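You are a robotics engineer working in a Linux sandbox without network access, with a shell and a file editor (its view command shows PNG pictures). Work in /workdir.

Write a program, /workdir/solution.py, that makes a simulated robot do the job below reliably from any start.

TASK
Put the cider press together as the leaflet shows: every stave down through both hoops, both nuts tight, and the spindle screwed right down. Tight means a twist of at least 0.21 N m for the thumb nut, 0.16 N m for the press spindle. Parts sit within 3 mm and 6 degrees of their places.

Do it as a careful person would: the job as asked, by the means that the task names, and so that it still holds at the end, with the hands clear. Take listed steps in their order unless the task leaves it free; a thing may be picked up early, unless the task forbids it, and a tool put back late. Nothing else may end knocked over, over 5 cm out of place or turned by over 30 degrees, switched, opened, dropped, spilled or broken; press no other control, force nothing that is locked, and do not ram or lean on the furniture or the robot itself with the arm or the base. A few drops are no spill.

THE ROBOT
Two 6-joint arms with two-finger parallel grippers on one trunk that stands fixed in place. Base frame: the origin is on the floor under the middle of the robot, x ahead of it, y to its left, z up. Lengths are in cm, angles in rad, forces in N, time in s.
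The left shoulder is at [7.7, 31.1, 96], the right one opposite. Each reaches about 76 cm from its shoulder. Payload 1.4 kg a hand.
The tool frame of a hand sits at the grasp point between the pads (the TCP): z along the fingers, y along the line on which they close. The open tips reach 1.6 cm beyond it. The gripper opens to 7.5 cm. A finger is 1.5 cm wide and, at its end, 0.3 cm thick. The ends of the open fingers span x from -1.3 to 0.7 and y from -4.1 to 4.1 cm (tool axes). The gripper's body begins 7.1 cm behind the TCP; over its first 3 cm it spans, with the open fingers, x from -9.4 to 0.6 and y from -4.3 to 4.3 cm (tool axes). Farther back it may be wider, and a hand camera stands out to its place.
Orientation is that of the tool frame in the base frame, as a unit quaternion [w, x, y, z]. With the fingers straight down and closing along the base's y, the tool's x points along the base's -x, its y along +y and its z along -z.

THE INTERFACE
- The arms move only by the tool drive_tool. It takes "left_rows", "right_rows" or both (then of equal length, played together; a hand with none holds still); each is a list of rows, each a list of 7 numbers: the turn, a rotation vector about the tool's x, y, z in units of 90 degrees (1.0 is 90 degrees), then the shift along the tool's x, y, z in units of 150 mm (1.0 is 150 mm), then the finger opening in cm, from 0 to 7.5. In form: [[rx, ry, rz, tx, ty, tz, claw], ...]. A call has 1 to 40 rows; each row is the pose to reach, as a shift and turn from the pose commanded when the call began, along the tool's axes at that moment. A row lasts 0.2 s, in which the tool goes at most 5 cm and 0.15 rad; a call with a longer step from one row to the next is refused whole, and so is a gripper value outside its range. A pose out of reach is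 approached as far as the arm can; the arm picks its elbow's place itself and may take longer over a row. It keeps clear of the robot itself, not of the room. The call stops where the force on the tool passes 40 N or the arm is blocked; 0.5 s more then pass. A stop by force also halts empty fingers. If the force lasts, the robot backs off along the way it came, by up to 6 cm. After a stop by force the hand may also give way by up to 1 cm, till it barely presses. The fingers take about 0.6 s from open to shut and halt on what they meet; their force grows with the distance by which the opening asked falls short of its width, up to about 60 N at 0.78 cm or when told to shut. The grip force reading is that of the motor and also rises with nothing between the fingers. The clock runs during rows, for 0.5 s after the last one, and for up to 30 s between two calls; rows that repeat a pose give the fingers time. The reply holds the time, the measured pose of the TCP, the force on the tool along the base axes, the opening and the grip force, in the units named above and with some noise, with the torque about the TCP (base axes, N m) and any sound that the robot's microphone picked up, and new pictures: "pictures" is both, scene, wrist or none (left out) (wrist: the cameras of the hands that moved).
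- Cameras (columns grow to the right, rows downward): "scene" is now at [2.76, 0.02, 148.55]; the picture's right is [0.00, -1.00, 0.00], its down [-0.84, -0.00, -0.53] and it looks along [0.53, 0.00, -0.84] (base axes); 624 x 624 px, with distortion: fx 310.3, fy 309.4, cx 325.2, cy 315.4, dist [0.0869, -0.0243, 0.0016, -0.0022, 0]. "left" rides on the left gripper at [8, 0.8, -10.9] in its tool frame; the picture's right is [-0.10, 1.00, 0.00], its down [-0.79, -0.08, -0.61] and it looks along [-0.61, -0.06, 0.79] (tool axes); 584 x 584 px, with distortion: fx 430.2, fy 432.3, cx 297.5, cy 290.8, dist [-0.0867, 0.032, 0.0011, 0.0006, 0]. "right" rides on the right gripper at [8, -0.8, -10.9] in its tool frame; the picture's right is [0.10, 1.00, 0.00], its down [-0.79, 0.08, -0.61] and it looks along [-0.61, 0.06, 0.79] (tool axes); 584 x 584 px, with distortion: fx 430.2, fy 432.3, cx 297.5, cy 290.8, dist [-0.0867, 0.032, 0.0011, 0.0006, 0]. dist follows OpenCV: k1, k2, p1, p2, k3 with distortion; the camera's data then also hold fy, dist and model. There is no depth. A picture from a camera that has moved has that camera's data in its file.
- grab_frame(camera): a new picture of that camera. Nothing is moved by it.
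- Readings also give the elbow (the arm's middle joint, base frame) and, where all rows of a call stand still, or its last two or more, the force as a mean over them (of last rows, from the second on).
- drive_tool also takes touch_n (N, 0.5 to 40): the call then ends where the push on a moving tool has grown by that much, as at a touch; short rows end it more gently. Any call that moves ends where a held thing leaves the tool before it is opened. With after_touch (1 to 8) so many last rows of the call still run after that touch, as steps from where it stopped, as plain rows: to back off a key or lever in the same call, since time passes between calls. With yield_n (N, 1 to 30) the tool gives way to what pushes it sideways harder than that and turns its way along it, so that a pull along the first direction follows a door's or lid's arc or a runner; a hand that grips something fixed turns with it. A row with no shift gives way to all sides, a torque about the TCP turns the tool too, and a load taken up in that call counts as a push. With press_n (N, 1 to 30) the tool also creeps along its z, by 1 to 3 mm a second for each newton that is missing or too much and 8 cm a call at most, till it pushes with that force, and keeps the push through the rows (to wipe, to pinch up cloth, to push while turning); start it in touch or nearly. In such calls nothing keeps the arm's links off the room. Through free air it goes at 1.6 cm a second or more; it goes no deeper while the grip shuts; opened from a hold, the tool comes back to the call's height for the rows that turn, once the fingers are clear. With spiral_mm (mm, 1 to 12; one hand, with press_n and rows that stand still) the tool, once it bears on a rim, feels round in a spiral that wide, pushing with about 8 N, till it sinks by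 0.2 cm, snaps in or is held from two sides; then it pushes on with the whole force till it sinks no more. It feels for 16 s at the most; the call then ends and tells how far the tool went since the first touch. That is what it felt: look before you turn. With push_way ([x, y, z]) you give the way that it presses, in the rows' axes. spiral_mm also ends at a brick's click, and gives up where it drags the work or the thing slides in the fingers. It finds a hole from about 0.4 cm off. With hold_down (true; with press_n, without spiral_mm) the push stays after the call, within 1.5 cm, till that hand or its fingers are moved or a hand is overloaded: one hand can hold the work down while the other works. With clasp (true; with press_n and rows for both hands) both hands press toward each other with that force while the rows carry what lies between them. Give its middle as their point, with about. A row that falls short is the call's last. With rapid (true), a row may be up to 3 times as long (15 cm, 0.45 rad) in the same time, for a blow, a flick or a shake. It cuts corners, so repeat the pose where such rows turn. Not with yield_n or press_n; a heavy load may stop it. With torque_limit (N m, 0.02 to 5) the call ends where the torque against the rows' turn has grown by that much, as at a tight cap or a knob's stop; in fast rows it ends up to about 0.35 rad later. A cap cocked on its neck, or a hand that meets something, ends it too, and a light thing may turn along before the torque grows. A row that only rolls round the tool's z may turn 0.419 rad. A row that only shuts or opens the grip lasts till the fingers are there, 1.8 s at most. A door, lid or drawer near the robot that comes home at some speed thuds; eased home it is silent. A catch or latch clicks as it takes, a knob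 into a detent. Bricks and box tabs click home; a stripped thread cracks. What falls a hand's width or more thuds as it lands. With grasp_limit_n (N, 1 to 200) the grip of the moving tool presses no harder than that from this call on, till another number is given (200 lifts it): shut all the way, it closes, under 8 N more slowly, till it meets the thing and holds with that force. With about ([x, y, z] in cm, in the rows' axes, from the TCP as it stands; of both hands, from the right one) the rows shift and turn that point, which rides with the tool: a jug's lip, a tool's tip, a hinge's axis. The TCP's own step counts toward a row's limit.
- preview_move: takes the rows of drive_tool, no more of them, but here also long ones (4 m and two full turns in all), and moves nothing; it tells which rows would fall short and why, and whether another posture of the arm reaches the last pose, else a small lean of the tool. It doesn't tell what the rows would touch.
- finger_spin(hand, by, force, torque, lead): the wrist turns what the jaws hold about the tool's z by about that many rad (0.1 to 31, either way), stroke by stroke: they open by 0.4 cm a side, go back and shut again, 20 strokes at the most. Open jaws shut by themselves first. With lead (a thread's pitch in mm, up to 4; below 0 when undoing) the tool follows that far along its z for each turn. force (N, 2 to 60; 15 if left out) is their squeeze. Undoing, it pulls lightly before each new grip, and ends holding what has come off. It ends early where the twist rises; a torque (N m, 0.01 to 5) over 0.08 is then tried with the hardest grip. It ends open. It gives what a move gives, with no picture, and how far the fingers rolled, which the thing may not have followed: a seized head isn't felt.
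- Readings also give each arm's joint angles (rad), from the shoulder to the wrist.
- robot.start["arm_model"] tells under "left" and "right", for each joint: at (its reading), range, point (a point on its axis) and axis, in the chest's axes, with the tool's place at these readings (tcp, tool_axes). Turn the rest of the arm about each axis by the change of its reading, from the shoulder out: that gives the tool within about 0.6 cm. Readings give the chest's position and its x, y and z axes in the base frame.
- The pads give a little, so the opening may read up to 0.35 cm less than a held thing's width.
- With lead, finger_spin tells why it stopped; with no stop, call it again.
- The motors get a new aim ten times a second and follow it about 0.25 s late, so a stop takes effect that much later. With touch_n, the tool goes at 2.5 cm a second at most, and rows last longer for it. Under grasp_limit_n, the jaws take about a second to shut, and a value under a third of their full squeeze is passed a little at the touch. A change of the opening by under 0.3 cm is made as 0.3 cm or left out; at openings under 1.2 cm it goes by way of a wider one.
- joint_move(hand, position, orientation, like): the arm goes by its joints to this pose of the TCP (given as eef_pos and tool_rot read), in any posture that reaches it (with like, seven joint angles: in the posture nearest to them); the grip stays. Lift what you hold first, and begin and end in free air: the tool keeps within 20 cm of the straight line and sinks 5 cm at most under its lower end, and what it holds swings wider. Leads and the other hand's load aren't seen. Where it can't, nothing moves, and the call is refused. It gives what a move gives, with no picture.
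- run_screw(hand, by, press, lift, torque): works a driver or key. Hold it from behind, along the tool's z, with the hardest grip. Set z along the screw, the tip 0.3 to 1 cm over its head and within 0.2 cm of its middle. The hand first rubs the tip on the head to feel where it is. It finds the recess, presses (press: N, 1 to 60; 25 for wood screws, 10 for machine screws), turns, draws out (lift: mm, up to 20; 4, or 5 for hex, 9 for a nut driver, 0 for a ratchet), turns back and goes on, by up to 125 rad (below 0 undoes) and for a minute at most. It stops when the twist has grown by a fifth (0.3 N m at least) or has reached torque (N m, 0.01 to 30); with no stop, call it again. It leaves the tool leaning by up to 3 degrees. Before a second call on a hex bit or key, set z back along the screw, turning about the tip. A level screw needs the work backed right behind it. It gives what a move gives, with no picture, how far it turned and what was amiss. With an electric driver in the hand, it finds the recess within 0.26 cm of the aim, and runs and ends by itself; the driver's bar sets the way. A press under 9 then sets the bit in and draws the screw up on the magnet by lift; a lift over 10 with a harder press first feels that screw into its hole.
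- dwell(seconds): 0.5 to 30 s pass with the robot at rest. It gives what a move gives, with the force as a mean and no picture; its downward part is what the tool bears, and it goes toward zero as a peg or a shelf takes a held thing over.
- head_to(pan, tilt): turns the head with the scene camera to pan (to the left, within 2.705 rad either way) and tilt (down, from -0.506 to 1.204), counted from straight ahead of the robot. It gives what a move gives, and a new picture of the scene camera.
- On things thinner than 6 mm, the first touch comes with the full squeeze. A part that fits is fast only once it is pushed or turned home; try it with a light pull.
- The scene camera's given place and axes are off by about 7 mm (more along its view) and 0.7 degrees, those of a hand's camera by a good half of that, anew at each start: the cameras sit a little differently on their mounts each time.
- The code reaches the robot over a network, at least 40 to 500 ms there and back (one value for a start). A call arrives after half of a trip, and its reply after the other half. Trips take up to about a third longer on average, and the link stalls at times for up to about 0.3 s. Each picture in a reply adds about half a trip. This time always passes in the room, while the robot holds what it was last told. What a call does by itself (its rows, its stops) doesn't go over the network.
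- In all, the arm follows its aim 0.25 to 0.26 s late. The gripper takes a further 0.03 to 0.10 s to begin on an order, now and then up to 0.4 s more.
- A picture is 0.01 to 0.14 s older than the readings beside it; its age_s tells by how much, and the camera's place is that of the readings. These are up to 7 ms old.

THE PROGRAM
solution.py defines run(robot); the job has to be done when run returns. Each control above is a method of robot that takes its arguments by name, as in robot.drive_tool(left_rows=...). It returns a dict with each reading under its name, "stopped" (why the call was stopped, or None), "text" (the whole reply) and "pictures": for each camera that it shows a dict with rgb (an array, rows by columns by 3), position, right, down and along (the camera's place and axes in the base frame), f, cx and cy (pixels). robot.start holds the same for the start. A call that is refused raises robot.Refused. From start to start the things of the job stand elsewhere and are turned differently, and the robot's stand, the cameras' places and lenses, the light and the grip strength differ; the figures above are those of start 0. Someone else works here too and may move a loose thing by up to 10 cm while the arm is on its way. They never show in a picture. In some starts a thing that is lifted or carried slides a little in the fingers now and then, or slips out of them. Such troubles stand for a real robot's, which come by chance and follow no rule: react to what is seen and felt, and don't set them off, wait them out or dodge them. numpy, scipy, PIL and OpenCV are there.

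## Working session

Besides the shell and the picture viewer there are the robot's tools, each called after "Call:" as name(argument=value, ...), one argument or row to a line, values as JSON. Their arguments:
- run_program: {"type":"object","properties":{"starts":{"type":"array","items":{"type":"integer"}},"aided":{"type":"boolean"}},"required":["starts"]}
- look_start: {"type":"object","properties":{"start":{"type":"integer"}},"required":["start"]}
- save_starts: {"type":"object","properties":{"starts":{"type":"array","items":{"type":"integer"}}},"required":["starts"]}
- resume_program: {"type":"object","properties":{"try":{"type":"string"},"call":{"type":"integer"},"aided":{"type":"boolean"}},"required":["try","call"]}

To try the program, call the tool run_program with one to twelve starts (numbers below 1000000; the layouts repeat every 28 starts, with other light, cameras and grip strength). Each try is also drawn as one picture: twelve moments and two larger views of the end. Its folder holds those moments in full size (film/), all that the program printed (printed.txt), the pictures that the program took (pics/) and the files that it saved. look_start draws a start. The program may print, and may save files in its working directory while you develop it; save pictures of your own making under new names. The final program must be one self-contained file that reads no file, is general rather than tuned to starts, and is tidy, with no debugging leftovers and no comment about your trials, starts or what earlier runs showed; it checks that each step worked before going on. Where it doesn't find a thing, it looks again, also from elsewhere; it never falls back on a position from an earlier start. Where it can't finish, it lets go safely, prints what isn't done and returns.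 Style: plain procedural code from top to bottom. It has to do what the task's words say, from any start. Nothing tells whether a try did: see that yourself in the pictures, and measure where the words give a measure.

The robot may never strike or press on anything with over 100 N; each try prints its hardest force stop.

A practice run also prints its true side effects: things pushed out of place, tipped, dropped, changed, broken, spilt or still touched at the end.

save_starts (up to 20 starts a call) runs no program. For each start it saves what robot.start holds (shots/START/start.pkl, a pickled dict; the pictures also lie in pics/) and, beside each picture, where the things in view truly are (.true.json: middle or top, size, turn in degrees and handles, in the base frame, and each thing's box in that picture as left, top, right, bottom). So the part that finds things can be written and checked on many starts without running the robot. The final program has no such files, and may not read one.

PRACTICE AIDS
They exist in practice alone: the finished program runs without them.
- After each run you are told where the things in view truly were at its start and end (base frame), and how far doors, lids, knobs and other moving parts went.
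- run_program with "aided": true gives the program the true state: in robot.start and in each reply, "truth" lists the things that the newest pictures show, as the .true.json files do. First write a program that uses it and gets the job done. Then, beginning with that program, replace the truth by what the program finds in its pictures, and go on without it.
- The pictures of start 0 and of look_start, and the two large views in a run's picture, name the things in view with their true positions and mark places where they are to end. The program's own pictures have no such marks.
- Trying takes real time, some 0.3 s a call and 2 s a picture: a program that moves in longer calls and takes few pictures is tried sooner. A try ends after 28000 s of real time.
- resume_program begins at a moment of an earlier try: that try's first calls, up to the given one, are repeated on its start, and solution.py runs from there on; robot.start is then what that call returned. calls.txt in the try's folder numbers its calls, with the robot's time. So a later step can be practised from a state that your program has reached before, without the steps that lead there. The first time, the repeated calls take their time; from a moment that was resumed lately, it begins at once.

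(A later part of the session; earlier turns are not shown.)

```bash
cd /workdir; cat p/09b_pan.py p/09c_run.py p/dev.py; cat ev.sh
```

```text
# ---------------------------------------------------------------- bringing the pan within reach

# Pulled by a rod, the pan swings round a point this far behind that rod.
TRAIL = 23.
FEET = np.transpose(grid([-9.26, 9.26], [-6.25, 6.25], [0]))
ROD_GRIPS = grips([([0, 0, z], ALL_ROUND, .78, .02 * z) for z in (6.5, 8.5, 10.5)], np.arange(52.5, 91, 7.5), -1.4)


def trailed(T, rod, ways):
    """The poses that the pan passes when the rod at x = rod is pulled straight by each of ways."""
    share = np.linspace(0, 1, 7)[1:, None]
    off = wrapped(heading(rod * T[:3, 0]) - heading(ways))
    turned = 2 * np.arctan(np.tan(off / 2) * np.exp(-share * norm(ways) / TRAIL)) - off
    return shifted(swung(T, carried(T, [rod * EX])[0], turned), share[..., None] * ways)


def awkwardness(T, reaches=()):
    """How hard the work is with the pan at the poses T.

    It should be near both arms, with the rods askew to the nearer one, and clear of an arm that reaches past it.
    """
    rack = of_kind('rack')[0]['T'][:3, 3]
    main = min(HANDS, key=lambda hand: norm(rack - SHOULDER[hand]))
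    near, far = ((T[..., :3, 3] - SHOULDER[hand])[..., :2] for hand in (main, OTHER[main]))
    askew = np.abs(wrapped(heading(T[..., :3, 0]) - heading(near), np.pi))
    turned = 14 * np.maximum(askew - 1.08, 0) + 9 * np.maximum(.45 - askew, 0)
    cost = np.maximum(np.abs(norm(near) - 41) - 6, 0) + .35 * np.clip(norm(far) - 52, 0, 18) + turned * np.clip((norm(near) - 42) / 6, 0, 1)
    for points, radii in reaches:
        cost = cost + 8 * np.maximum(2.5 - gaps(carried(inv(T), points), radii, prism_set([(BULK['pan'], np.eye(4))])).min(-1), 0)
    return cost


def pan_gaps(poses, things):
    """The gaps between the pan, at each of some poses, and each of some things."""
    room, backwards = prism_set([(BULK['pan'][[0, 2]], np.eye(4))]), inv(poses)
    outlines = [np.unique(np.round(carried(thing['T'], SKIN[thing['kind']])[:, :2]), axis=0) for thing in things]
    return np.stack([gaps(carried(backwards, np.insert(xy, 2, TABLE + 2.7, 1)), 0., room, 6.).min(-1) for xy in outlines], -1)


def drag_plan(T, rod, way):
    """The best hand and grip for pulling the pan from T by a rod, or None. Loose parts that are in the way do not count."""
    pan, best = of_kind('pan')[0], None
    grip, across, cost = ROD_GRIPS
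    grip, passed = shifted(grip, rod * EX), trailed(T, rod, way[None])[:, 0]
    others = standing([pan] + [thing for thing in THINGS if thing.get('in the way')])
    for hand in HANDS:
        worth = pick_ease(hand, pan, T, T @ grip, across + 1, prism_set(others + [(BULK['pan'], T)]))
        for share, P in zip(np.linspace(0, 1, 7)[1:], passed):
            good = np.flatnonzero(worth > 0)
            tools = shifted(T @ grip[good], share * way)
            room = prism_set(others + [(np.delete(BULK['pan'], 3 + (rod > 0), 0), P)])
            worth[good] = np.minimum(worth[good], np.minimum(ease(hand, np.array([tools, backed(tools, APPROACH)])).min(0) - .05,
                                                             clearance(hand, tools, 3., room) - .8))
        worth = np.where(worth > 0, worth - cost, -9)
        if worth.max() > (best['worth'] if best else -9):
            best = dict(worth=worth.max(), hand=hand, grip=grip[worth.argmax()], across=.78)
    return best


def plan_drags(price, reaches):
    """The best series of up to three pulls [(rod, way, poses passed)], and the loose parts that would be in their way.

    Each such part adds a price to the awkwardness.
    """
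    pan = of_kind('pan')[0]
    things = [thing for thing in others_than([pan]) if not thing['on']]
    fixed = np.array([thing['kind'] not in MASS for thing in things])
    least = np.minimum(np.where(fixed, 2., 3.), pan_gaps(pan['T'], things) - .3)
    towards, far = grid(np.radians(np.arange(0, 360, 15)), [3, 6, 9, 12, 15, 19])
    ways = turn(UP, towards)[:, :, 0] * far[:, None]
    best = awkwardness(pan['T'], reaches), pan['T'], [], np.zeros(len(things), bool)
    series = [best]
    for count in (1, 2, 3):
        longer = []
        for _, T, drags, met in series:
            for rod in (-ROD, ROD):
                poses = trailed(T, rod, ways)
                hit = (pan_gaps(poses, things) < least).any(0) | met
                footing = inland(carried(poses, FEET)).min((0, 2)) > min(3.5, inland(carried(pan['T'], FEET)).min() - .2)
                cost = awkwardness(poses[-1], reaches) + 1.2 * count + price * hit.sum(1) + .02 * far
                longer += [(cost[i], poses[-1, i], drags + [(rod, ways[i], poses[:, i])], hit[i])
                           for i in np.flatnonzero(footing & ~hit[:, fixed].any(1))]
        series = []
        for item in sorted(longer, key=lambda item: item[0] - price * item[3].sum() / 2)[:300]:
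            if len(series) < 8 and all(norm(twist_to(item[1], other[1]) * [1, 1, 0, 0, 0, 10]) > 3 for other in series):
                for thing, met in zip(things, item[3]):
                    thing['in the way'] = met
                if drag_plan(item[2][-2][2][-1] if count > 1 else pan['T'], *item[2][-1][:2]):
                    series.append(item)
        best = min([best] + series, key=lambda item: item[0])
    for thing in things:
        thing['in the way'] = False
    return best[2], [thing for thing, met in zip(things, best[3]) if met]


def drag(rod, way):
    """Pulls the pan by one of its rods, and finds where it has got to."""
    pan = of_kind('pan')[0]
    plan = drag_plan(pan['T'], rod, way)
    trace('DRAG', rod, way, plan and (plan['hand'], plan['worth']))
    if plan and grasp(pan, plan):
        hand, start = plan['hand'], tool(plan['hand'])
        make_way(OTHER[hand], as_partner(hand, shifted(start, np.outer([0, .5, 1], way))))
        glide(hand, shifted(aimed(hand), way * (1 + .6 / norm(way))), .8, free=False)
        trace('pulled', NOW['reply'][hand + '_wrist_force'], twist_to(aimed(hand), tool(hand)))
        glide(hand, tool(hand), free=False)
        moved = (tool(hand) - start)[:3, 3] * [1, 1, 0]
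        set_jaws(hand, 3.)
        settle_thing(pan, trailed(pan['T'], rod, moved[None])[-1, 0], spread(.8, .08, 0, 0))
        glide(hand, backed(aimed(hand), APPROACH))
        lose(pan)
    search()
    trace('pan at', pan['T'][:3, 3], pan['was'] and twist_to(pan['was'][0], pan['T']), awkwardness(pan['T']))


def clear_for(drags, in_the_way, seats):
    """Moves the parts that the pan would run into or that the finished press would hide."""
    pan, start = of_kind('pan')[0], of_kind('pan')[0]['T']
    end = drags[-1][2][-1] if drags else start
    for thing in loose_parts():
        pan['T'], NOW['ghosts'] = end, [(BULK['press'], end)] * (thing['kind'] != 'hoop')
        needed = any(thing is other for other in in_the_way) or best_pick(thing)[0] < .08
        NOW['ghosts'] += [(BULK['pan'], T) for _, _, poses in drags for T in poses] + [(BULK['pan'], start)]
        places = free_places(thing, RESTS[thing['kind']][0], 40) if needed else []
        NOW['ghosts'], pan['T'] = [], start
        places, pan['T'] = places if needed and best_pick(thing)[0] > 0 else [], end
        onward = [max((plan['worth'] for seat in seats[thing['kind']] if (plan := seat_plan(thing, seat, T))), default=-1) for T in places]
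        pan['T'] = start
        options = pick_options(thing, thing['T'], ANY_GRIPS)
        plans = [(min(plan['worth'], worth), plan) for T, worth in zip(places, onward) if (plan := best_put(thing, options, alike(thing['kind'], T)))]
        trace('clear', thing['kind'], needed, len(places), len(plans))
        if plans:
            relay(thing, max(plans, key=lambda item: item[0])[1])
            search()
            start = pan['T']


def gather():
    """Pulls in the small parts that are out of reach, while the hoop frame is still free for that."""
    for thing in of_kind('nut') + of_kind('sleeve'):
        for _ in range(4):
            if from_arms(pivot(thing)) > 66 and best_pick(thing, [other for other in THINGS if other is not thing])[0] < .12:
                try:
                    lasso(thing)
                except InterruptedError as mishap:
                    print('Looking again:', mishap)
                search()


def bring_pan(seats):
    """Clears the way and pulls the pan off any part that it hides, and then to where both arms can work on it."""
    pan = of_kind('pan')[0]
    for _ in range(3):
        picks = [best_pick(thing, [pan]) for thing in loose_parts() if best_pick(thing)[0] < 0]
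        reaches = [balls for worth, balls in picks if worth > 0]
        drags, in_the_way = plan_drags(1.5, reaches)
        trace('DRAGS', len(reaches), awkwardness(of_kind('pan')[0]['T']), [(rod, way[:2]) for rod, way, _ in drags], drags and awkwardness(drags[-1][2][-1]), [t['kind'] for t in in_the_way])
        clear_for(drags, in_the_way, seats)
        for _ in range(5):
            drags = plan_drags(99., reaches)[0]
            if not drags:
                break
            drag(*drags[0][:2])
        if not reaches and (awkwardness(pan['T']) < 9 or not in_the_way):
            return


# ---------------------------------------------------------------- the job

def list_seats():
    """The places of the parts, in the leaflet's order."""
    pan, hoop = of_kind('pan')[0], of_kind('hoop')[0]

    def on_pan(z, places=(0,)):
        return [dict(on=pan, T=pose(p=[x, 0, z])) for x in places]

    slots = [dict(on=hoop, T=pose(turn(UP, a + np.pi / 2), turn(UP, a) @ (SLOT * EX))) for a in np.arange(10) * np.pi / 5]
    return dict(hoop=on_pan(FLOOR), stave=slots, plunger=on_pan(FLOOR), sleeve=on_pan(FLOOR + HOOP_TOP, (-ROD, ROD)),
                beam=on_pan(14.8), nut=on_pan(16.68, (-ROD, ROD)), spindle=on_pan(13.55))


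def hardest_first(slots):
    """Sorts the slots by how hard each would be to fill between the staves of all the others."""
    stave = min(of_kind('stave'), key=lambda thing: from_arms(pivot(thing)))
    worth = []
    for slot in slots:
        NOW['ghosts'] = [(BULK['stave'], seat_pose(other)) for other in slots if other is not slot]
        plan = seat_plan(stave, slot, stave['T'])
        worth.append(plan['worth'] if plan else -9)
    NOW['ghosts'] = []
    trace('slots', worth)
    return [slots[i] for i in np.argsort(worth)]


def build(seats):
    """Does, in the leaflet's order, whatever is not done yet."""
    for kind in ('hoop', 'stave', 'plunger', 'sleeve', 'beam', 'nut'):
        fill(kind, hardest_first(seats[kind]) if kind == 'stave' else seats[kind])
        trace_stage(kind, seats)
    # A nut that is tightened alone would tip the hoops, so both are run down first.
    first, second = of_kind('nut')
    screw_home(first, False)
    screw_home(second, True)
    screw_home(first, True)
    trace_stage('tight', seats)
    fill('spindle', seats['spindle'])
    trace_stage('spindle', seats)
    screw_home(of_kind('spindle')[0], True)


def assemble():
    survey()
    seats = list_seats()
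    trace_stage('survey', seats)
    gather()
    bring_pan(seats)
    gather()
    trace_stage('pan', seats)
    for _ in range(8):
        try:
            return build(seats)
        except InterruptedError as mishap:
            print('Looking again:', mishap)


def undone():
    """What is still wrong with the press."""
    parts = [thing for thing in THINGS if thing['kind'] in MASS]
    wrong = [thing['kind'] + ' not in place' for thing in parts if not thing['seat'] or not seated(thing, thing['seat'])]
    return wrong + [thing['kind'] + ' not tight' for thing in parts if thing['kind'] in THREAD and not thing.get('tight')]


def run(robot):
    robot = trace_robot(robot)
    begin(robot)
    try:
        assemble()
        for hand in HANDS:
            look_at(around(of_kind('pan')[0]['T'][:3, 3] + 11 * UP, 6), [28, 34], [hand])
    except (RuntimeError, robot.Refused) as trouble:
        print('Stopped:', trouble)
        trace_trouble()
        NOW['ghosts'] = []
        for hand in HANDS:
            try:
                if held(hand):
                    put_aside(held(hand))
            except (RuntimeError, InterruptedError, robot.Refused) as trouble:
                print('Stopped:', trouble)
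    park()
    trace_stage('end', None)
    print('Not done: ' + ', '.join(undone()) if undone() else 'The press is put together.')


import pickle, time, os, sys
np.set_printoptions(precision=2, suppress=True, linewidth=200, formatter={'float': lambda x: '%.2f' % x})
DEV = dict(n=0, t0=time.time(), truth={}, pics=[], save=True, out=open('out.txt', 'a'))
NAMES = {'press pan': 'pan', 'hoop frame': 'hoop', 'stave': 'stave', 'wooden plunger': 'plunger', 'crossbeam': 'beam', 'spacer sleeve': 'sleeve', 'thumb nut': 'nut', 'press spindle': 'spindle'}
MIDDLE = dict(pan=[0, -1.4, 9], hoop=[0, 0, 3.1], stave=[0, 0, 4.5], plunger=[0, 0, 5.25], beam=[0, 0, 1.15], sleeve=[0, 0, 2.8], nut=[0, 0, .8], spindle=[0, 0, 4.05])
def fmt(a):
    if isinstance(a, (float, np.floating)): return '%.2f' % a
    if isinstance(a, (tuple, list)): return '(' + ' '.join(fmt(x) for x in a) + ')'
    return str(a)
def trace(*a):
    print('[%d %.0f]' % (DEV['n'], NOW['reply']['time_s']), *map(fmt, a), file=DEV['out'], flush=True)
def trace_play(commands, reply, stopped, options):
    if stopped: trace('STOP', list(commands), stopped[:150], [reply[h + '_wrist_force'] for h in commands])
def trace_match(cams, edges, w, shift): DEV['match'] = cams, edges, w, shift
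def overlay(cam, edge, w, shift):
    im = cv2.resize(cam['rgb'][..., ::-1].astype(np.uint8), None, fx=2, fy=2, interpolation=cv2.INTER_CUBIC)
    for p, wi in zip((edge['uv'] + edge['n'] * shift[:, None] + .5) * 2 - .5, w):
        cv2.circle(im, (int(p[0] * 16), int(p[1] * 16)), 18, (255, 80, 0) if wi > .25 else (0, 255, 255), -1, cv2.LINE_AA, 4)
    return im if cam['name'] == 'scene' else im[::-1, ::-1]
def trace_see(cams, group, points, worth, u):
    DEV['fits'] = DEV.get('fits', 0) + 1
    trace('  see%d' % DEV['fits'], '+'.join(c['name'][0] for c in cams), ' '.join('%s:%d/%.2f' % (t['kind'][:3], n, w) for t, n, w in zip(group, points, worth) if n or t is group[0]), '|u|=%.1f' % norm(u))
    if DEV['save'] and points.sum():
        _, edges, w, shift = DEV['match']; cut = np.cumsum([len(e['uv']) for e in edges])[:-1]
        os.makedirs('o', exist_ok=True)
        cv2.imwrite('o/%03d.jpg' % DEV['fits'], np.hstack([overlay(*a) for a in zip(cams, edges, np.split(w, cut), np.split(shift, cut))]), [cv2.IMWRITE_JPEG_QUALITY, 80])
def truth_of(thing):
    c = carried(where(thing), [MIDDLE.get(thing['kind'], [0, 0, 0])])[0]
    cand = [t for t in DEV.get('last_truth', []) if NAMES.get(t['name']) == thing['kind']]
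    if cand:
        t = min(cand, key=lambda t: norm(np.array(t['centre']) - c)); return np.array(t['centre']) - c, t.get('tilt')
def trace_belief(group):
    t = truth_of(group[0])
    if t and group[0]['kind'] != 'pan':
        p = truth_of(of_kind('pan')[0]); trace('    truth-belief', group[0]['kind'], t[0], 'tilt', t[1], 'pan', p and p[0])
class Spy:
    def __init__(self, robot): self.robot, self.start, self.Refused = robot, robot.start, robot.Refused; DEV['last_truth'] = robot.start.get('truth', [])
    def __getattr__(self, name):
        def call(**k):
            DEV['n'] += 1; r = getattr(self.robot, name)(**k)
            if r.get('truth'): DEV['last_truth'] = r['truth']
            extra = {a: b for a, b in r.items() if 'sound' in a or 'heard' in a or 'micro' in a}
            if extra: trace('SOUND', extra)
            for a in r:
                if a not in DEV.setdefault('keys', set(self.start)): DEV['keys'].add(a); trace('newkey', a, str(r[a])[:80])
            return r
        return call
def snapshot(tag):
    pickle.dump(dict(n=DEV['n'], NOW={k: v for k, v in NOW.items() if k != 'robot'}, STATE=STATE, COV=COV, THINGS=THINGS, MOUNT=MOUNT), open('snap_%s.pkl' % tag, 'wb'))
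    trace('SNAPSHOT', tag, 'call', DEV['n'], 'real %.0f cpu %.0f' % (time.time() - DEV['t0'], time.process_time()))
def restore(robot, path):
    d = widen(pickle.load(open(path, 'rb'))); NOW.update(d['NOW'], robot=robot); STATE[:] = d['STATE']; COV[:] = d['COV']; THINGS[:] = d['THINGS']; MOUNT.update(d['MOUNT']); DEV['n'] = d['n']
def trace_arms():
    for h in HANDS:
        x = STATE[AT[h]]; d = np.degrees
        trace(h, 'base', x[:3], d(x[3:6]), 'zeros', d(x[ZEROS]), 'give', d(x[GIVE]), 'tool', x[TOOL][:3], d(x[TOOL][3:]), 'mount', MOUNT[h][:3, 3])
def trace_spot(kind, T, like, edges, propped, gap, possible):
    DEV.setdefault('spots', []).append((kind, T, like, edges, propped, possible)); trace('    spot', kind, carried(T, [MIDDLE.get(kind, [0, 0, 0])])[0], 'yaw %.0f tilt %.0f' % (np.degrees(heading(T[:3, 0])), np.degrees(np.arccos(np.clip(T[2, 2], -1, 1)))), like, edges, 'P' * propped, gap, '' if possible else 'no')
def trace_views(thing, cams, any_way):
    if any_way and DEV['save']:
        DEV['views'] = DEV.get('views', 0) + 1; trace('  VIEWS', DEV['views'], thing['kind'], [c['name'] for c in cams], [(t['centre'], t.get('tilt')) for t in DEV.get('last_truth', []) if NAMES.get(t['name']) == thing['kind'] and (thing['kind'] != 'stave' or t.get('tilt', 0) > 3)])
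        pickle.dump(dict(cams=[{k: v.astype(np.uint8) if k == 'rgb' else v for k, v in c.items() if k not in ('planes', 'looks', 'signs')} for c in cams], index=[t is thing for t in THINGS].index(True), truth=DEV.get('last_truth'),
                         NOW={k: v for k, v in NOW.items() if k not in ('robot', 'reply')}, reply={k: v for k, v in NOW['reply'].items() if k != 'pictures'}, STATE=STATE, COV=COV, THINGS=THINGS, MOUNT=MOUNT), open('views%d.pkl' % DEV['views'], 'wb'))
def trace_robot(robot): return Spy(robot)
def trace_stage(tag, seats):
    NOW['seats'] = seats; snapshot(tag)
    if tag == 'end':
        for t in THINGS:
            if t['seat']: trace('final', t['kind'], misfit(t, t['seat']))
        trace('undone', undone())
def trace_trouble():
    import traceback; trace('TROUBLE', traceback.format_exc())
def resync(robot, path):
    restore(robot, path)
    for t in THINGS: t.setdefault('tries', 0)
    take_readings(robot.start)
    for h in HANDS: NOW['command'][h] = NOW['reading'][h]; NOW['calm'][h] = 0; NOW['opening'][h] = max(width(h), .1); fade(h, 0.)
    return NOW['seats']
def attempt(f):
    try: f()
    except (RuntimeError, InterruptedError) as e: print('Stopped', e); trace_trouble()
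    park(); trace_stage('end', NOW['seats'])
def widen(d):
    """Snapshots of the older, smaller state."""
    if len(d['STATE']) == 64:
        old = np.r_[np.arange(29), 33 + np.arange(29), 66 + np.arange(6 + 6 * 24)]; S, C = np.zeros(len(STATE)), np.zeros(COV.shape)
        S[old[:64]], C[np.ix_(old, old)] = d['STATE'], d['COV']
        for h in HANDS: S[AT[h][MOST]] = np.log(.16); C[AT[h][SHIFT], AT[h][SHIFT]] = .25
        for t in d['THINGS']: t['at'] = t['at'] + 8
        d.update(STATE=S, COV=C)
    return d
#!/bin/bash
# ev.sh run : the main events of a run
grep -E "SNAPSHOT|SLIPPED|RELAY|FETCH|STOP|refuted|TROUBLE|not feasible|SEATED.*False|DRAG |VIEWS|SOUND" /workdir/runs/$1/out.txt | cut -c1-${2:-150}
```

```bash
cd /workdir; cat p/06_find.py; sleep 200; cat f/all1.txt
```

```text
# ---------------------------------------------------------------- finding things by their colours

# For each paint, the ranges of log green, log red / green and log blue / green, taken against the table.
SHADES = np.array([[[-.36, .2], [-.1, .06], [-.06, .05]], [[-2, .3], [.55, 2], [-.3, .4]], [[-1, .35], [.17, .55], [-.4, -.02]],
                   [[-4, -.42], [-.1, .2], [-.08, .35]], [[-.9, .45], [.02, .22], [.07, .3]], [[-.8, .4], [-.05, .36], [-1.3, -.08]],
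                   [[-1.3, -.2], [.2, .48], [-.25, .02]], [[-4, -.6], [-.1, 2], [-2, .4]], [[.02, 1], [.03, .3], [.05, .35]]])
ZOOM = 260.
CELLS = np.array([[x, y, TABLE] for y in np.arange(-130, 130.) for x in np.arange(-40, 140.)]).reshape(260, 180, 3)
# The ways in which things can rest: turns from upright.
RESTS = dict(stave=[0 * EX, 1.57 * EX, 1.57 * EY], sleeve=[0 * EX, 1.57 * EX], nut=[0 * EX, 1.57 * EX, np.pi * EX],
             plunger=[0 * EX, 1.864 * EX], spindle=[1.57 * EX, 1.28 * EX, np.pi * EX], beam=[0 * EX, 1.57 * EX, 2.8 * EX], hoop=[0 * EX, np.pi * EX])


def add_colours(cam):
    """Adds undistorted pictures of how much each pixel looks like each paint, and of where it shows nothing or the robot."""
    cam['T'] = camera_pose(cam)
    cam['mid'] = int(ZOOM * cam['size'][0] / cam['f'][0] / 1.9)
    axis = np.arange(-cam['mid'], cam['mid'] + 1) / ZOOM
    uv = to_pixel(cam, np.stack(np.meshgrid(axis, axis), -1)).astype(np.float32)
    r, g, b = cv2.split(np.log(cv2.remap(cv2.GaussianBlur(cam['rgb'], (0, 0), cam['f'][0] / 450), uv, None, cv2.INTER_LINEAR) + 5))
    shade = np.dstack([g, r - g, b - g])
    table = (g > 4.4) & (shade[..., 1:] < -.05).all(2)
    if table.sum() > 1500 or cam['name'] not in NOW['tint']:
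        NOW['tint'][cam['name']] = np.median(shade[table], 0) if table.any() else np.array([5.2, -.12, -.17])
    shade -= NOW['tint'][cam['name']]
    table = (table & (np.abs(shade) < [.5, .08, .08]).all(2)).astype(np.float32)[..., None]
    shade -= cv2.blur(shade * table, (45, 45)) / (cv2.blur(table, (45, 45))[..., None] + .02)
    cam['looks'] = np.array([np.clip(.5 + np.minimum(shade - low, high - shade) / [.2, .05, .05], 0, 1).prod(2)
                             for low, high in SHADES.transpose(0, 2, 1)], np.float32)
    cam['looks'][BRASS] = np.maximum(cam['looks'][BRASS], .6 * cam['looks'][WHITE])
    if cam['name'] == 'scene':
        robot = arm_bodies('left') + arm_bodies('right') + [(MODEL['trunk'], np.eye(4))]
    else:
        robot = hand_bodies(cam['name'], tool(cam['name'])) + arm_bodies(OTHER[cam['name']])
    cam['blind'] = np.pad(g[1:-1, 1:-1] < 1.7, 1, constant_values=True) | drawn(cam, robot, 6).any(0)


def pixels(cam, points):
    """Row and column of points in the undistorted picture."""
    xy = np.clip(np.rint(flat(cam['T'], points) * ZOOM + cam['mid']), 0, 2 * cam['mid']).astype(int)
    return xy[..., 1], xy[..., 0]


def drawn(cam, bodies, grow=0):
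    """For each paint, the pixels of the undistorted picture that solids of that paint cover."""
    masks = np.zeros(cam['looks'].shape, np.uint8)
    for m, T in bodies:
        for corners, paint in zip(m['corners'], m['paint']):
            xy = np.clip(flat(cam['T'], carried(T, corners)), -20, 20)
            if (np.abs(xy) < 20).all(1).sum() > 2:
                xy -= unit(xy - xy.mean(0)) * .6 / ZOOM
                cv2.fillConvexPoly(masks[paint], cv2.convexHull(((xy * ZOOM + cam['mid']) * 8).astype(np.int32)), 1, cv2.LINE_8, 3)
    return np.array([cv2.dilate(mask, np.ones((2 * grow + 1,) * 2)) for mask in masks]) if grow else masks


def map_table(cam):
    """Adds what a picture shows of the table to its outline, and walls off what lies beside and behind it."""
    add_colours(cam)
    # Looking at a layer below the top as well keeps the table's green rim from counting as top.
    at = pixels(cam, np.array([CELLS, CELLS - 3.5 * UP]))
    NOW['green'] = np.where(cam['blind'][at].any(0), NOW['green'], cam['looks'][GREEN][at].min(0) > .6)
    _, labels, stats, _ = cv2.connectedComponentsWithStats(cv2.erode(NOW['green'].astype(np.uint8), np.ones((3, 3))))
    top = (labels > 0) & (stats[labels, 4] > 35)
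    if top.any():
        centre, size, angle = cv2.minAreaRect(CELLS[top][:, :2].astype(np.float32))
        towards = np.radians(angle + 90 * (size[0] > size[1]))
        towards += np.pi * (np.cos(towards - heading(np.array(centre))) < 0)
        deep, wide = np.sort(size) / 2
        NOW['table'] = pose(turn(UP, towards), [*centre, TABLE]), np.array([deep, wide])
        shoulders = carried(inv(NOW['table'][0]), list(SHOULDER.values()))[:, 1]
        walls = [(deep + 15, 0, 10, 150)] + [(0, s * max(wide + 15, (s * shoulders).max() + 55), 150, 10) for s in (-1, 1)]
        NOW['walls'] = [(np.array([[x, y, -TABLE, 100, a, b, 0, 99] for x, y, a, b in walls]), NOW['table'][0])]


def inland(points):
    """How far points are inside the table's edges."""
    T, half = NOW['table']
    return (half - np.abs((points - T[:3, 3]) @ T[:3, :2])).min(-1)


def evidence(cam):
    """For each paint and pixel: up to 1 if it looks like that paint and no known thing accounts for it, and -1 if it is table."""
    T, half = NOW['table']
    top = carried(T, np.transpose(grid(*(np.linspace(-h, h, 30) for h in half - 1), [0])))
    region = np.zeros(cam['blind'].shape, np.uint8)
    cv2.fillConvexPoly(region, cv2.convexHull(np.transpose(pixels(cam, top)[::-1]).astype(np.int32)), 1)
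    known = drawn(cam, bodies_of(others_than([])), 2)
    known[BROWN] = known[WOOD] = known[BROWN] | known[WOOD]
    looks, green = cam['looks'], cam['looks'][GREEN]
    explained = np.maximum((looks * known).max(0), .4 * known.any(0))
    signs = np.maximum(np.maximum(looks, .3 * (1 - green)) - explained, 0) - green * (1 - explained)
    signs[:WHITE, region == 0] = 0
    signs[np.arange(len(signs)) != BLACK] *= 1 - known[WHITE]
    return signs * ~cam['blind']


def likeness(cam, bodies):
    """How well bodies account for the evidence, without leaving more of their colours around them."""
    masks, signs = drawn(cam, bodies), cam['signs']
    masks[[GREEN, HOLE]] = 0
    inside = masks.any(0)
    around = (cv2.dilate(inside.astype(np.uint8), np.ones((9, 9))) > cv2.dilate(inside.astype(np.uint8), np.ones((3, 3))))
    if not around.any():
        return 0.
    main = masks.sum((1, 2)).argmax()
    return np.where(masks[:, inside], signs[:, inside], -1).max(0).mean() - np.maximum(signs[main][around], 0).mean()


def floor_under(points):
    """The height of what a loose part would rest on at some points."""
    height = np.full(len(points), TABLE)
    for thing in others_than([]):
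        if thing['kind'] in ('pan', 'rack'):
            _, _, _, top, a, b = BULK[thing['kind']][0, :6]
            height[(np.abs(carried(inv(thing['T']), points)[:, :2]) < [a, b]).all(1)] = TABLE + top
    return height


def resting(kind, way, middles, yaws):
    """Poses of a thing that rests in one way on some points."""
    corners = MODEL[kind]['points'] @ rot(way).T
    base = (corners.min(0) + corners.max(0)) / 2 * [1, 1, 0] + corners[:, 2].min() * UP
    return pose(turn(UP, yaws), middles) @ pose(rot(way), -base)


def known_room():
    return prism_set([(BULK[thing['kind']], thing['T']) for thing in others_than([]) if not thing['hand']] + NOW['walls'])


def landing_spots(kind, propped):
    """The points on which a thing may rest freely, or those on which it may stand while it leans on another."""
    T, half = NOW['table']
    spots = carried(T, np.transpose(grid(*(np.arange(-h, h, .7 + .3 * propped) for h in half), [0])))
    spots = spots[from_arms(spots) < 90 + 20 * (kind == 'leaflet')]
    if propped:
        spots = np.concatenate([spots + high * UP for high in (0, FLOOR, 6, FLOOR + HOOP_TOP)])
        return spots[np.abs(gaps(spots + UP, 0., known_room(), 9.) + .5) < np.ptp(SKIN[kind], axis=0).max() / 2 + 1]
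    spots[:, 2] = floor_under(spots) if kind in MASS else TABLE
    return spots


def guesses(cams, kind, bodies, ways, spots):
    """The likeliest poses of a thing, which with all that is on it is made up of bodies."""
    solids = [(carried(T, corners), paint, area) for m, T in bodies for corners, paint, area in zip(m['corners'], m['paint'], m['areas'])]
    share = np.array([area * (paint not in (GREEN, HOLE)) for _, paint, area in solids])
    drawn_from = [solids[i] for i in np.searchsorted(np.cumsum(share) / share.sum(), np.arange(.005, 1, .01))]
    inner = np.array([RANDOM.dirichlet([1, 1, 1]) @ RANDOM.permutation(corners)[:3] for corners, _, _ in drawn_from])
    paints = np.array([paint for _, paint, _ in drawn_from])
    found = []
    for way in ways:
        points = carried(resting(kind, way, spots, 0.), inner[::2])
        backing = np.mean([np.maximum(cam['signs'][paints[::2], *pixels(cam, points)], 0).mean(1) for cam in cams], 0)
        near = spots[np.argsort(-backing)[:min(np.sum(backing > .08), 4000 // len(ways))]]
        yaws = [0.] if kind in ROUND and abs(rot(way)[2, 2]) > .99 else np.radians(np.arange(0, 360, 10))
        poses = np.array([resting(kind, way, near, yaw) for yaw in yaws])
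        score = np.zeros(poses.shape[:2])
        for cam in cams:
            for i, some in enumerate(poses):
                rows, columns = pixels(cam, carried(some, inner))
                area = rows.var(1) * columns.var(1) - ((rows * columns).mean(1) - rows.mean(1) * columns.mean(1)) ** 2
                score[i] += cam['signs'][paints, rows, columns].mean(1) * (np.abs(area) ** .25 * norm(near - cam['T'][:3, 3])) ** .7
        for _ in range(10 * (len(near) > 0)):
            i, j = np.unravel_index(score.argmax(), score.shape)
            found.append((score[i, j], poses[i, j]))
            score[np.ix_(np.abs(wrapped(np.subtract(yaws, yaws[i]))) < .6, norm(near - near[j]) < 3)] = -1
    found.sort(key=lambda item: -item[0])
    return [T for score, T in found[:12] if score > .5 * found[0][0]]


def framed(cam, kind, T):
    """Tells whether nearly all of a thing lies inside a picture."""
    uv = to_pixel(cam, flat(cam['T'], carried(T, SKIN[kind])))
    return ((uv > 8) & (uv < cam['size'] - 8)).all(1).mean() > (.3 if kind == 'leaflet' else .9)


def spot(thing, cams, any_way):
    """Searches pictures for a lost thing with all that is on it, and tells whether it was found.

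    With any_way a part may have fallen over, or lean on something.
    """
    kind, group = thing['kind'], with_riders(thing)
    own = [(MODEL[other['kind']], inv(thing['T']) @ other['T']) for other in group]
    for cam in cams:
        cam['signs'] = evidence(cam)
    trace_views(thing, cams, any_way)
    ways = RESTS.get(kind, [0 * EX])[:None if any_way else 1]
    starts = [(T, None, False) for T in guesses(cams, kind, own, ways, landing_spots(kind, False))]
    starts += [(raised(block['T'], .55), block, False) for block in of_kind('block') if kind == 'spindle' and not block['lost']]
    starts += [(*thing['was'], False)] if thing['was'] else []
    if any_way and kind in MASS:
        leans = [rotvec(turn(axis, angle) @ rot(way)) for way in ways for axis in (EX, EY) for angle in (-.6, -.25, .25, .6)]
        starts += [(T, None, True) for T in guesses(cams, kind, own, ways + leans, landing_spots(kind, True))]
        starts += [(*thing['was'], True)] if thing['was'] else []
    rest, room, best = bodies_of(others_than([])), known_room(), (.55, None, None, None)
    for start, on, propped in starts:
        bodies = [(m, start @ T) for m, T in own]
        middle, leeway = carried(start, [MODEL[kind]['middle']])[0], spread(.6, .12, *((.6, .12) if propped else (.1, .01)))
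        L = np.vstack([np.zeros((6 * len(cams), 6))] + [twist_at(middle, T[:3, 3]) @ np.sqrt(leeway) for _, T in bodies])
        u, _, points, worth = match(cams, bodies, lambda cam, T: rest, L)
        T = twisted(start, L[6 * len(cams):][:6] @ u)
        likes = [likeness(cam, [(m, T @ D) for m, D in own]) for cam in cams if framed(cam, kind, T)]
        like, edges = np.mean(likes or [0]), points @ worth / max(points.sum(), 1)
        outside = carried(T, SKIN[kind])
        gap = gaps(outside, 0., room).min()
        possible = not any_way or on or gap > -.8 and outside[:, 2].min() > TABLE - .6 and (gap < .8 or not propped)
        trace_spot(kind, T, like, edges, propped, gap, possible)
        score = like + edges - .1 * propped - .1 * (T[2, 2] < -.5)
        if possible and min(like, edges) > .2 and score > best[0]:
            best = score, T, on, propped
    _, T, on, propped = best
    if T is not None:
        for other, (_, D) in zip(group, own):
            if other is not thing:
                settle_thing(other, T @ D, spread(.06, .01, .02), other['on'])
            elif propped:
                settle_thing(thing, T, spread(.5, .08), on)
            else:
                settle_thing(thing, T, spread(.06, .01) if on else spread(1.5, .05, .1 * any_way, .03 * any_way), on)
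        if norm(twist_to(cams[-1]['T'], camera_pose(cams[-1]))) < .5:
            see(cams[-1:], [], group + others_than(group))
        thing['checked'] = cams[-1]['name'] != 'scene'
    return T is not None


def review(cam):
    """Checks what is believed against a fresh picture, and makes that picture ready to be searched."""
    known = [thing for thing in others_than([]) if not thing['hand']]
    fitted = known and see([cam], [(known, .25)])
    for base in known if cam['name'] != 'scene' else []:
        group = with_riders(base)
        if not base['on'] and base['kind'] != 'leaflet' and sum(thing['points'] for thing in group) >= 30 and not fits(group, .3):
            if see_anew([cam], [(base, spread(.8, .1, 0, 0))], [(group, .4)]):
                trace('moved', base['kind'])
                fitted = see([cam], [(known, .25)])
    for thing in known if fitted and cam['name'] != 'scene' else []:
        if not thing['lost'] and framed(cam, thing['kind'], thing['T']) and norm(thing['T'][:3, 3] - cam['T'][:3, 3]) < 60:
            thing['checked'] |= thing['points'] >= 20 and thing['worth'] > .3
            if thing['points'] >= 30 and thing['worth'] < (.08 if thing['on'] else .2) and not thing['seat'] and thing['kind'] != 'leaflet':
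                trace('refuted', thing['kind'], thing['worth'], thing['points'])
                lose(thing)
    add_colours(cam)
    return cam
```

```bash
cd /workdir; cat f/all1.txt; ps aux | grep fake.py | head
```

```text
agent     9662  0.0  0.0   3660  2412 ?        S    17:41   0:00 xargs -P 2 -I{} bash -c a={}; k=${a%%:*}; [[ $a == *:* ]] && export SEED=${a##*:}; timeout 1500 python fake.py $k > /tmp/fk_$a.txt 2>&1; cat /tmp/fk_$a.txt | tr -d "\n\047" | sed "s/The press is put together./OK/; s/fell \[\] //; s/reach 0//; s/fetch 0 //; s/lasso 0 //" | cut -c1-300; echo
agent     9844  0.0  0.1   5260  4224 ?        S    17:49   0:00 bash -c a=14:1; k=${a%%:*}; [[ $a == *:* ]] && export SEED=${a##*:}; timeout 1500 python fake.py $k > /tmp/fk_$a.txt 2>&1; cat /tmp/fk_$a.txt | tr -d "\n\047" | sed "s/The press is put together./OK/; s/fell \[\] //; s/reach 0//; s/fetch 0 //; s/lasso 0 //" | cut -c1-300; echo
agent     9845  0.0  0.0   7696  3252 ?        S    17:49   0:00 timeout 1500 python fake.py 14
agent     9851  0.0  0.1   5260  4196 ?        S    17:49   0:00 bash -c a=15:1; k=${a%%:*}; [[ $a == *:* ]] && export SEED=${a##*:}; timeout 1500 python fake.py $k > /tmp/fk_$a.txt 2>&1; cat /tmp/fk_$a.txt | tr -d "\n\047" | sed "s/The press is put together./OK/; s/fell \[\] //; s/reach 0//; s/fetch 0 //; s/lasso 0 //" | cut -c1-300; echo
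agent     9852  0.0  0.0   7696  3264 ?        S    17:49   0:00 timeout 1500 python fake.py 15
agent     9864  0.0  0.0   4320  2668 ?        S    17:49   0:00 grep fake.py
```

```bash
cd /workdir; for k in $(seq 0 15); do echo -n "$k: "; cat /tmp/fk_$k:1.txt | tr -d "\n\047" | sed "s/The press is put together./OK/; s/fell \[\] //; s/reach 0//; s/fetch 0 //; s/lasso 0 //" | cut -c1-300; echo; done; cat fake.py
```

```text
0: 0 1 OK    t=1153 calls=419 pics=240 cpu=67 awk 6.4 drags 3 relays [plunger, spindle, beam] minworth 0.49 drops [1.8, 1.2] strokes [140, 160, 150, 130] 

1: 1 1 OK    t=1099 calls=415 pics=231 cpu=44 awk 9.6 drags 0 relays [stave, beam] minworth 0.33 drops [1.8, 1.2, 1.8, 1.2] strokes [60, 150, 60, 110] 

2: 2 1 OK    t=1102 calls=392 pics=228 cpu=50 awk 5.3 drags 2 relays [beam] minworth 0.59 drops [1.2] strokes [140, 160, 140, 130] 

3: 3 1 OK    t=1075 calls=382 pics=224 cpu=44 awk 0.0 drags 1 relays [spindle] minworth 0.27 drops [0.6] strokes [200, 110, 200, 150] 

4: 4 1 OK    t=1229 calls=442 pics=248 cpu=92 awk 5.4 drags 5 relays [plunger, beam, spindle] minworth 0.30 drops [1.2, 1.2] strokes [170, 160, 170, 120] 

5: 5 1 OK    t=1117 calls=386 pics=230 cpu=63 awk 0.0 drags 3 relays [plunger] minworth 0.63 drops [] strokes [200, 200, 200, 150] 

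6: 6 1 OK    t=1161 calls=422 pics=240 cpu=71 awk 6.6 drags 4 relays [plunger, spindle] minworth 0.59 drops [1.2, 1.2, 0.6, 1.2] strokes [150, 170, 150, 120] 

7: 7 1 OK    t=1091 calls=419 pics=235 cpu=72 awk 7.4 drags 2 relays [spindle, nut] minworth 0.20 drops [1.2] strokes [70, 200, 70, 120] 

8: 8 1 OK    t=1119 calls=398 pics=232 cpu=57 awk 6.0 drags 2 relays [plunger, spindle] minworth 0.05 drops [1.2] strokes [180, 130, 190, 120] 

9: 9 1 OK    t=1125 calls=413 pics=240 cpu=100 awk 6.1 drags 2 relays [beam, plunger, sleeve, hoop] minworth 0.59 drops [1.2] strokes [140, 160, 140, 130] 

10: 10 1 OK    t=1243 calls=437 pics=247 cpu=126 awk 7.9 drags 3 relays [plunger, spindle, sleeve, nut, beam] minworth 0.48 drops [1.8, 1.2] strokes [200, 140, 200, 140] 

11: 11 1 OK    t=1091 calls=354 pics=218 cpu=39 awk 6.3 drags 0 relays [beam] minworth 0.08 drops [] strokes [160, 200, 170, 200] 

12: 12 1 OK    t=1017 calls=361 pics=220 cpu=36 awk 4.8 drags 0 relays [spindle] minworth 0.33 drops [1.8] strokes [130, 200, 130, 150] 

13: 13 1 OK    t=1035 calls=365 pics=219 cpu=35 awk 0.3 drags 1 relays [] minworth 0.63 drops [] strokes [200, 120, 200, 160] 

14: 
15: 
# kinematic stand-in for the robot: no pictures, perfect tracking. usage: python fake.py layouts...
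import os, sys, glob
os.chdir('/workdir/f')
exec(''.join(open(f).read() for f in sorted(glob.glob('/workdir/p/0*.py'))) + open('/workdir/p/dev.py').read() + open('/workdir/map.py').read())
SLIP = float(os.environ.get('SLIP', 0)); SEED = int(os.environ.get('SEED', 0))
class Refused(Exception): pass
class Fake:
    Refused = Refused
    def __init__(self, k):
        self.start = pickle.load(open(f'/workdir/shots/{k}/start.pkl', 'rb')); self.r = dict(self.start); self.t = 0
        self.T = {h: pose(Rotation.from_quat(np.roll(self.start[h + '_tool_rot'], -1)).as_matrix(), self.start[h + '_eef_pos']) for h in HANDS}
    def drive_tool(self, **k):
        r = dict(self.r); r['stopped'] = None; f = 3 if k.get('rapid') else 1
        for h in HANDS:
            rows = np.array(k.get(h + '_rows', []))
            if not len(rows): continue
            assert len(rows) <= 40 and 0 <= rows[0, 6] <= 7.5
            D = np.concatenate([np.eye(4)[None], pose(rot(rows[:, :3] * np.pi / 2), rows[:, 3:6] * 15)])
            assert norm(np.diff(D[:, :3, 3], axis=0)).max() <= 5 * f and norm(rotvec(D[1:, :3, :3] @ np.swapaxes(D[:-1, :3, :3], 1, 2))).max() <= .15 * f
            T = self.T[h] @ D; s = slack(inverse(h, T[1:])).min()
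            if s < -.01: trace('FAKE out of reach', h, s, sys._getframe(3).f_code.co_name, sys._getframe(4).f_code.co_name)
            slip = held(h) and sys._getframe(3).f_code.co_name == 'travel' and RNG.random() < SLIP
            if slip: T = T[:RNG.integers(2, len(T) + 1)]; held(h)['fell'] = True; r['stopped'] = 'left the tool'
            self.T[h] = T[-1]; r[h + '_eef_pos'] = T[-1, :3, 3]; r[h + '_tool_rot'] = np.roll(Rotation.from_matrix(T[-1, :3, :3]).as_quat(), 1)
            r[h + '_gripper_width'] = rows[-1, 6] if rows[-1, 6] > 0 else (DEV.get('across', 0) - .1) * (not slip); n = len(rows)
            r[h + '_ft_torque'] = [0, 0, .5 * (k.get('grasp_limit_n', 0) > 20)]
        self.t += .2 * n + .7; r['time_s'] = self.t; self.r = r; return r
    def grab_frame(self, camera): self.t += .3; return self.start
def see(cams, teams, company=()):
    group = [t for team, _ in [*teams, (company, 0)] for t in team]
    for t in group: t.update(worth=.6, points=50)
    return True
def review(cam): return cam
def scan(towards): return dict(name='scene')
def spot(thing, cams, any_way):
    if thing.pop('fell', False):
        ways = RESTS[thing['kind']]; room = known_room()
        for k in range(3000):
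            p = pivot(thing) * [1, 1, 0] + RNG.normal(0, 3 + k / 200, 3) * [1, 1, 0]; p[2] = floor_under(p[None])[0]
            T = resting(thing['kind'], ways[RNG.integers(len(ways)) * (thing['kind'] != 'hoop')], p, RNG.uniform(0, 6.3)); P = carried(T, SKIN[thing['kind']])
            if gaps(P, 0., room).min() > -.1 and inland(P).min() > 0: break
        thing['T'] = T; trace('FELL', thing['kind'], T[:3, 3], 'tilt', np.degrees(np.arccos(T[2, 2])), 'gap', gaps(P + UP, 0., room).min())
    elif thing['was']: thing['on'] = thing['was'][1]
    for t in with_riders(thing): t['lost'] = False
    return True
_print = print
def print(*a, **k):
    if not str(a[0]).startswith(('Looking again', 'Not done')): _print(*a, **dict(k, end=k.get('end', '\n' if 't=' in str(a[0]) or 'file' in k else ' ')))
def snapshot(tag):
    DEV['seats'] = NOW['seats'] or DEV.get('seats')
    trace('STAGE', tag, 'cpu %.0f' % (time.process_time() - DEV['cpu']))
    if tag == os.environ.get('UNTIL'): raise RuntimeError('until')
    if tag in ('survey', 'pan', 'end'): DEV['maps'].append(draw_map(THINGS, NOW['table'])[:300, 45:465].copy())
def snap(name): DEV['snaps'] += 1; return dict(name=name, T=tool(name) @ MOUNT[name])
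_grasp, _screw = grasp, screw
def grasp(thing, plan): DEV['across'] = plan['across']; return _grasp(thing, plan)
def screw(thing, tighten): DEV['across'] = THREAD[thing['kind']]['across']; return _screw(thing, tighten)
def survey():
    TH, NOW['table'], NOW['walls'] = pickle.load(open(f'/workdir/d/things{K}.pkl', 'rb')); THINGS[:] = TH
    for i, t in enumerate(THINGS): t.setdefault('was', None); t['tries'] = 0; t['at'] = len(STATE) + 6 * i + np.arange(6)
    THINGS[:] = [t for t in THINGS if not t['lost']]
    if SEED:
        for h in HANDS:
            z = RNG.normal(0, [.055, .03, .04]); STATE[AT[h][ZEROS[3:]]] = z; STATE[AT[h][SHIFT]] += np.array([[24.6, 0, 0], [0, 9, -5], [-3.2, 0, 0]]) @ z + RNG.normal(0, .3, 3)
        for t in THINGS:
            if not t['on']:
                d = RNG.normal(0, .15, 3) * [1, 1, 0]
                for r in with_riders(t): r['T'] = shifted(r['T'], d)
    T, (deep, wide) = NOW['table']; sh = carried(inv(T), list(SHOULDER.values()))[:, 1]
    NOW['walls'] = [(np.array([[x, y, -TABLE, 100, a, b, 0, 99] for x, y, a, b in [(deep + 15, 0, 10, 150)] + [(0, s * max(wide + 15, (s * sh).max() + 55), 150, 10) for s in (-1, 1)]]), T)]
    park()
for K in map(int, sys.argv[1:]):
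    DEV.update(n=0, snaps=0, out=open(f'fake{K}_{SEED}.txt', 'w'), cpu=time.process_time(), maps=[])
    print(K, SEED, end=' '); RNG = np.random.default_rng(K + 100 * SEED); RANDOM = np.random.default_rng(SEED)
    try: run(Fake(K))
    except Exception: import traceback; traceback.print_exc()
    L = open(f'fake{K}_{SEED}.txt').read()
    print('   t=%.0f calls=%d pics=%d cpu=%.0f' % (NOW['reply']['time_s'], DEV['n'], DEV['snaps'], time.process_time() - DEV['cpu']), 'awk %.1f' % awkwardness(of_kind('pan')[0]['T']), 'drags', L.count('DRAG '), 'fetch', L.count('FETCH'), 'lasso', L.count('LASSO'), 'relays', [l.split()[3] for l in L.splitlines() if 'RELAY' in l], 'minworth %.2f' % min([float(l.split()[5]) for l in L.splitlines() if 'PLAN' in l] + [9]), 'drops', [l.split()[7][:3] for l in L.splitlines() if 'PLAN stave' in l and l.split()[7] != '0.00'], 'strokes', [l.split()[5][:-3] for l in L.splitlines() if 'STROKES' in l], 'fell', [l.split()[3] for l in L.splitlines() if 'FELL' in l], 'reach', L.count('FAKE'), flush=True)
    pickle.dump(dict(n=0, NOW={k: v for k, v in NOW.items() if k != 'robot'}, STATE=STATE, COV=COV, THINGS=THINGS, MOUNT=MOUNT, seats=DEV.get('seats')), open(f'end{K}_{SEED}.pkl', 'wb'))
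    im = np.hstack((DEV['maps'] * 3)[:3]); cv2.putText(im, str(K), (5, 25), 0, .8, (0, 0, 0), 2); cv2.imwrite(f'/workdir/v/fake{K}.png', im)
```

```bash
cd /workdir; while pgrep -f fake.py >/dev/null; do sleep 5; done; tail -14 f/all1.txt
```

```text
15 1 OK    t=1050 calls=395 pics=223 cpu=36 awk 10.5 drags 1 relays [] minworth 0.33 drops [0.6, 0.6] strokes [70, 180, 70, 120] 
16 1 OK    t=1025 calls=363 pics=220 cpu=40 awk 0.5 drags 1 relays [beam] minworth 0.45 drops [1.2] strokes [200, 170, 200, 140] 
14 1 OK    t=1255 calls=452 pics=255 cpu=123 awk 13.3 drags 4 lasso 1 relays [plunger, sleeve, spindle, beam] minworth 0.06 drops [0.6, 1.8, 1.8, 1.2, 0.6] strokes [200, 130, 200, 150] 
17 1 OK    t=1059 calls=399 pics=227 cpu=40 awk 10.1 drags 1 relays [beam] minworth 0.44 drops [1.8, 0.6] strokes [70, 200, 70, 120] 
18 1 OK    t=1044 calls=405 pics=227 cpu=31 awk 11.0 drags 0 relays [stave] minworth 0.27 drops [0.6, 1.8, 1.8, 0.6] strokes [150, 60, 160, 110] 
19 1 OK    t=1053 calls=368 pics=222 cpu=45 awk 0.2 drags 2 relays [] minworth 0.65 drops [] strokes [200, 200, 200, 150] 
20 1 OK    t=1072 calls=372 pics=223 cpu=43 awk 0.0 drags 1 relays [hoop] minworth 0.34 drops [1.2] strokes [150, 200, 160, 140] 
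22 1 OK    t=1019 calls=352 pics=215 cpu=38 awk 0.7 drags 0 relays [] minworth 0.43 drops [1.2] strokes [190, 150, 200, 140] 
23 1 OK    t=1045 calls=367 pics=223 cpu=48 awk 0.0 drags 1 relays [beam] minworth 0.31 drops [] strokes [150, 200, 150, 150] 
21 1 OK    t=1153 calls=421 pics=237 cpu=110 awk 12.5 drags 2 relays [plunger, sleeve, beam] minworth 0.47 drops [1.8, 1.8] strokes [120, 140, 120, 120] 
24 1 OK    t=1119 calls=398 pics=232 cpu=88 awk 5.2 drags 2 relays [sleeve, beam] minworth 0.50 drops [1.2] strokes [160, 160, 180, 140] 
25 1 OK    t=1187 calls=434 pics=245 cpu=118 awk 4.4 drags 3 relays [sleeve, hoop, beam, nut] minworth 0.47 drops [1.2, 1.2, 0.6] strokes [150, 120, 150, 130] 
27 1 OK    t=1012 calls=354 pics=219 cpu=36 awk 0.0 drags 1 relays [] minworth 0.11 drops [1.8] strokes [170, 200, 190, 140] 
26 1 OK    t=1097 calls=384 pics=225 cpu=85 awk 6.3 drags 1 relays [sleeve, beam] minworth 0.55 drops [] strokes [110, 200, 110, 150] 
```

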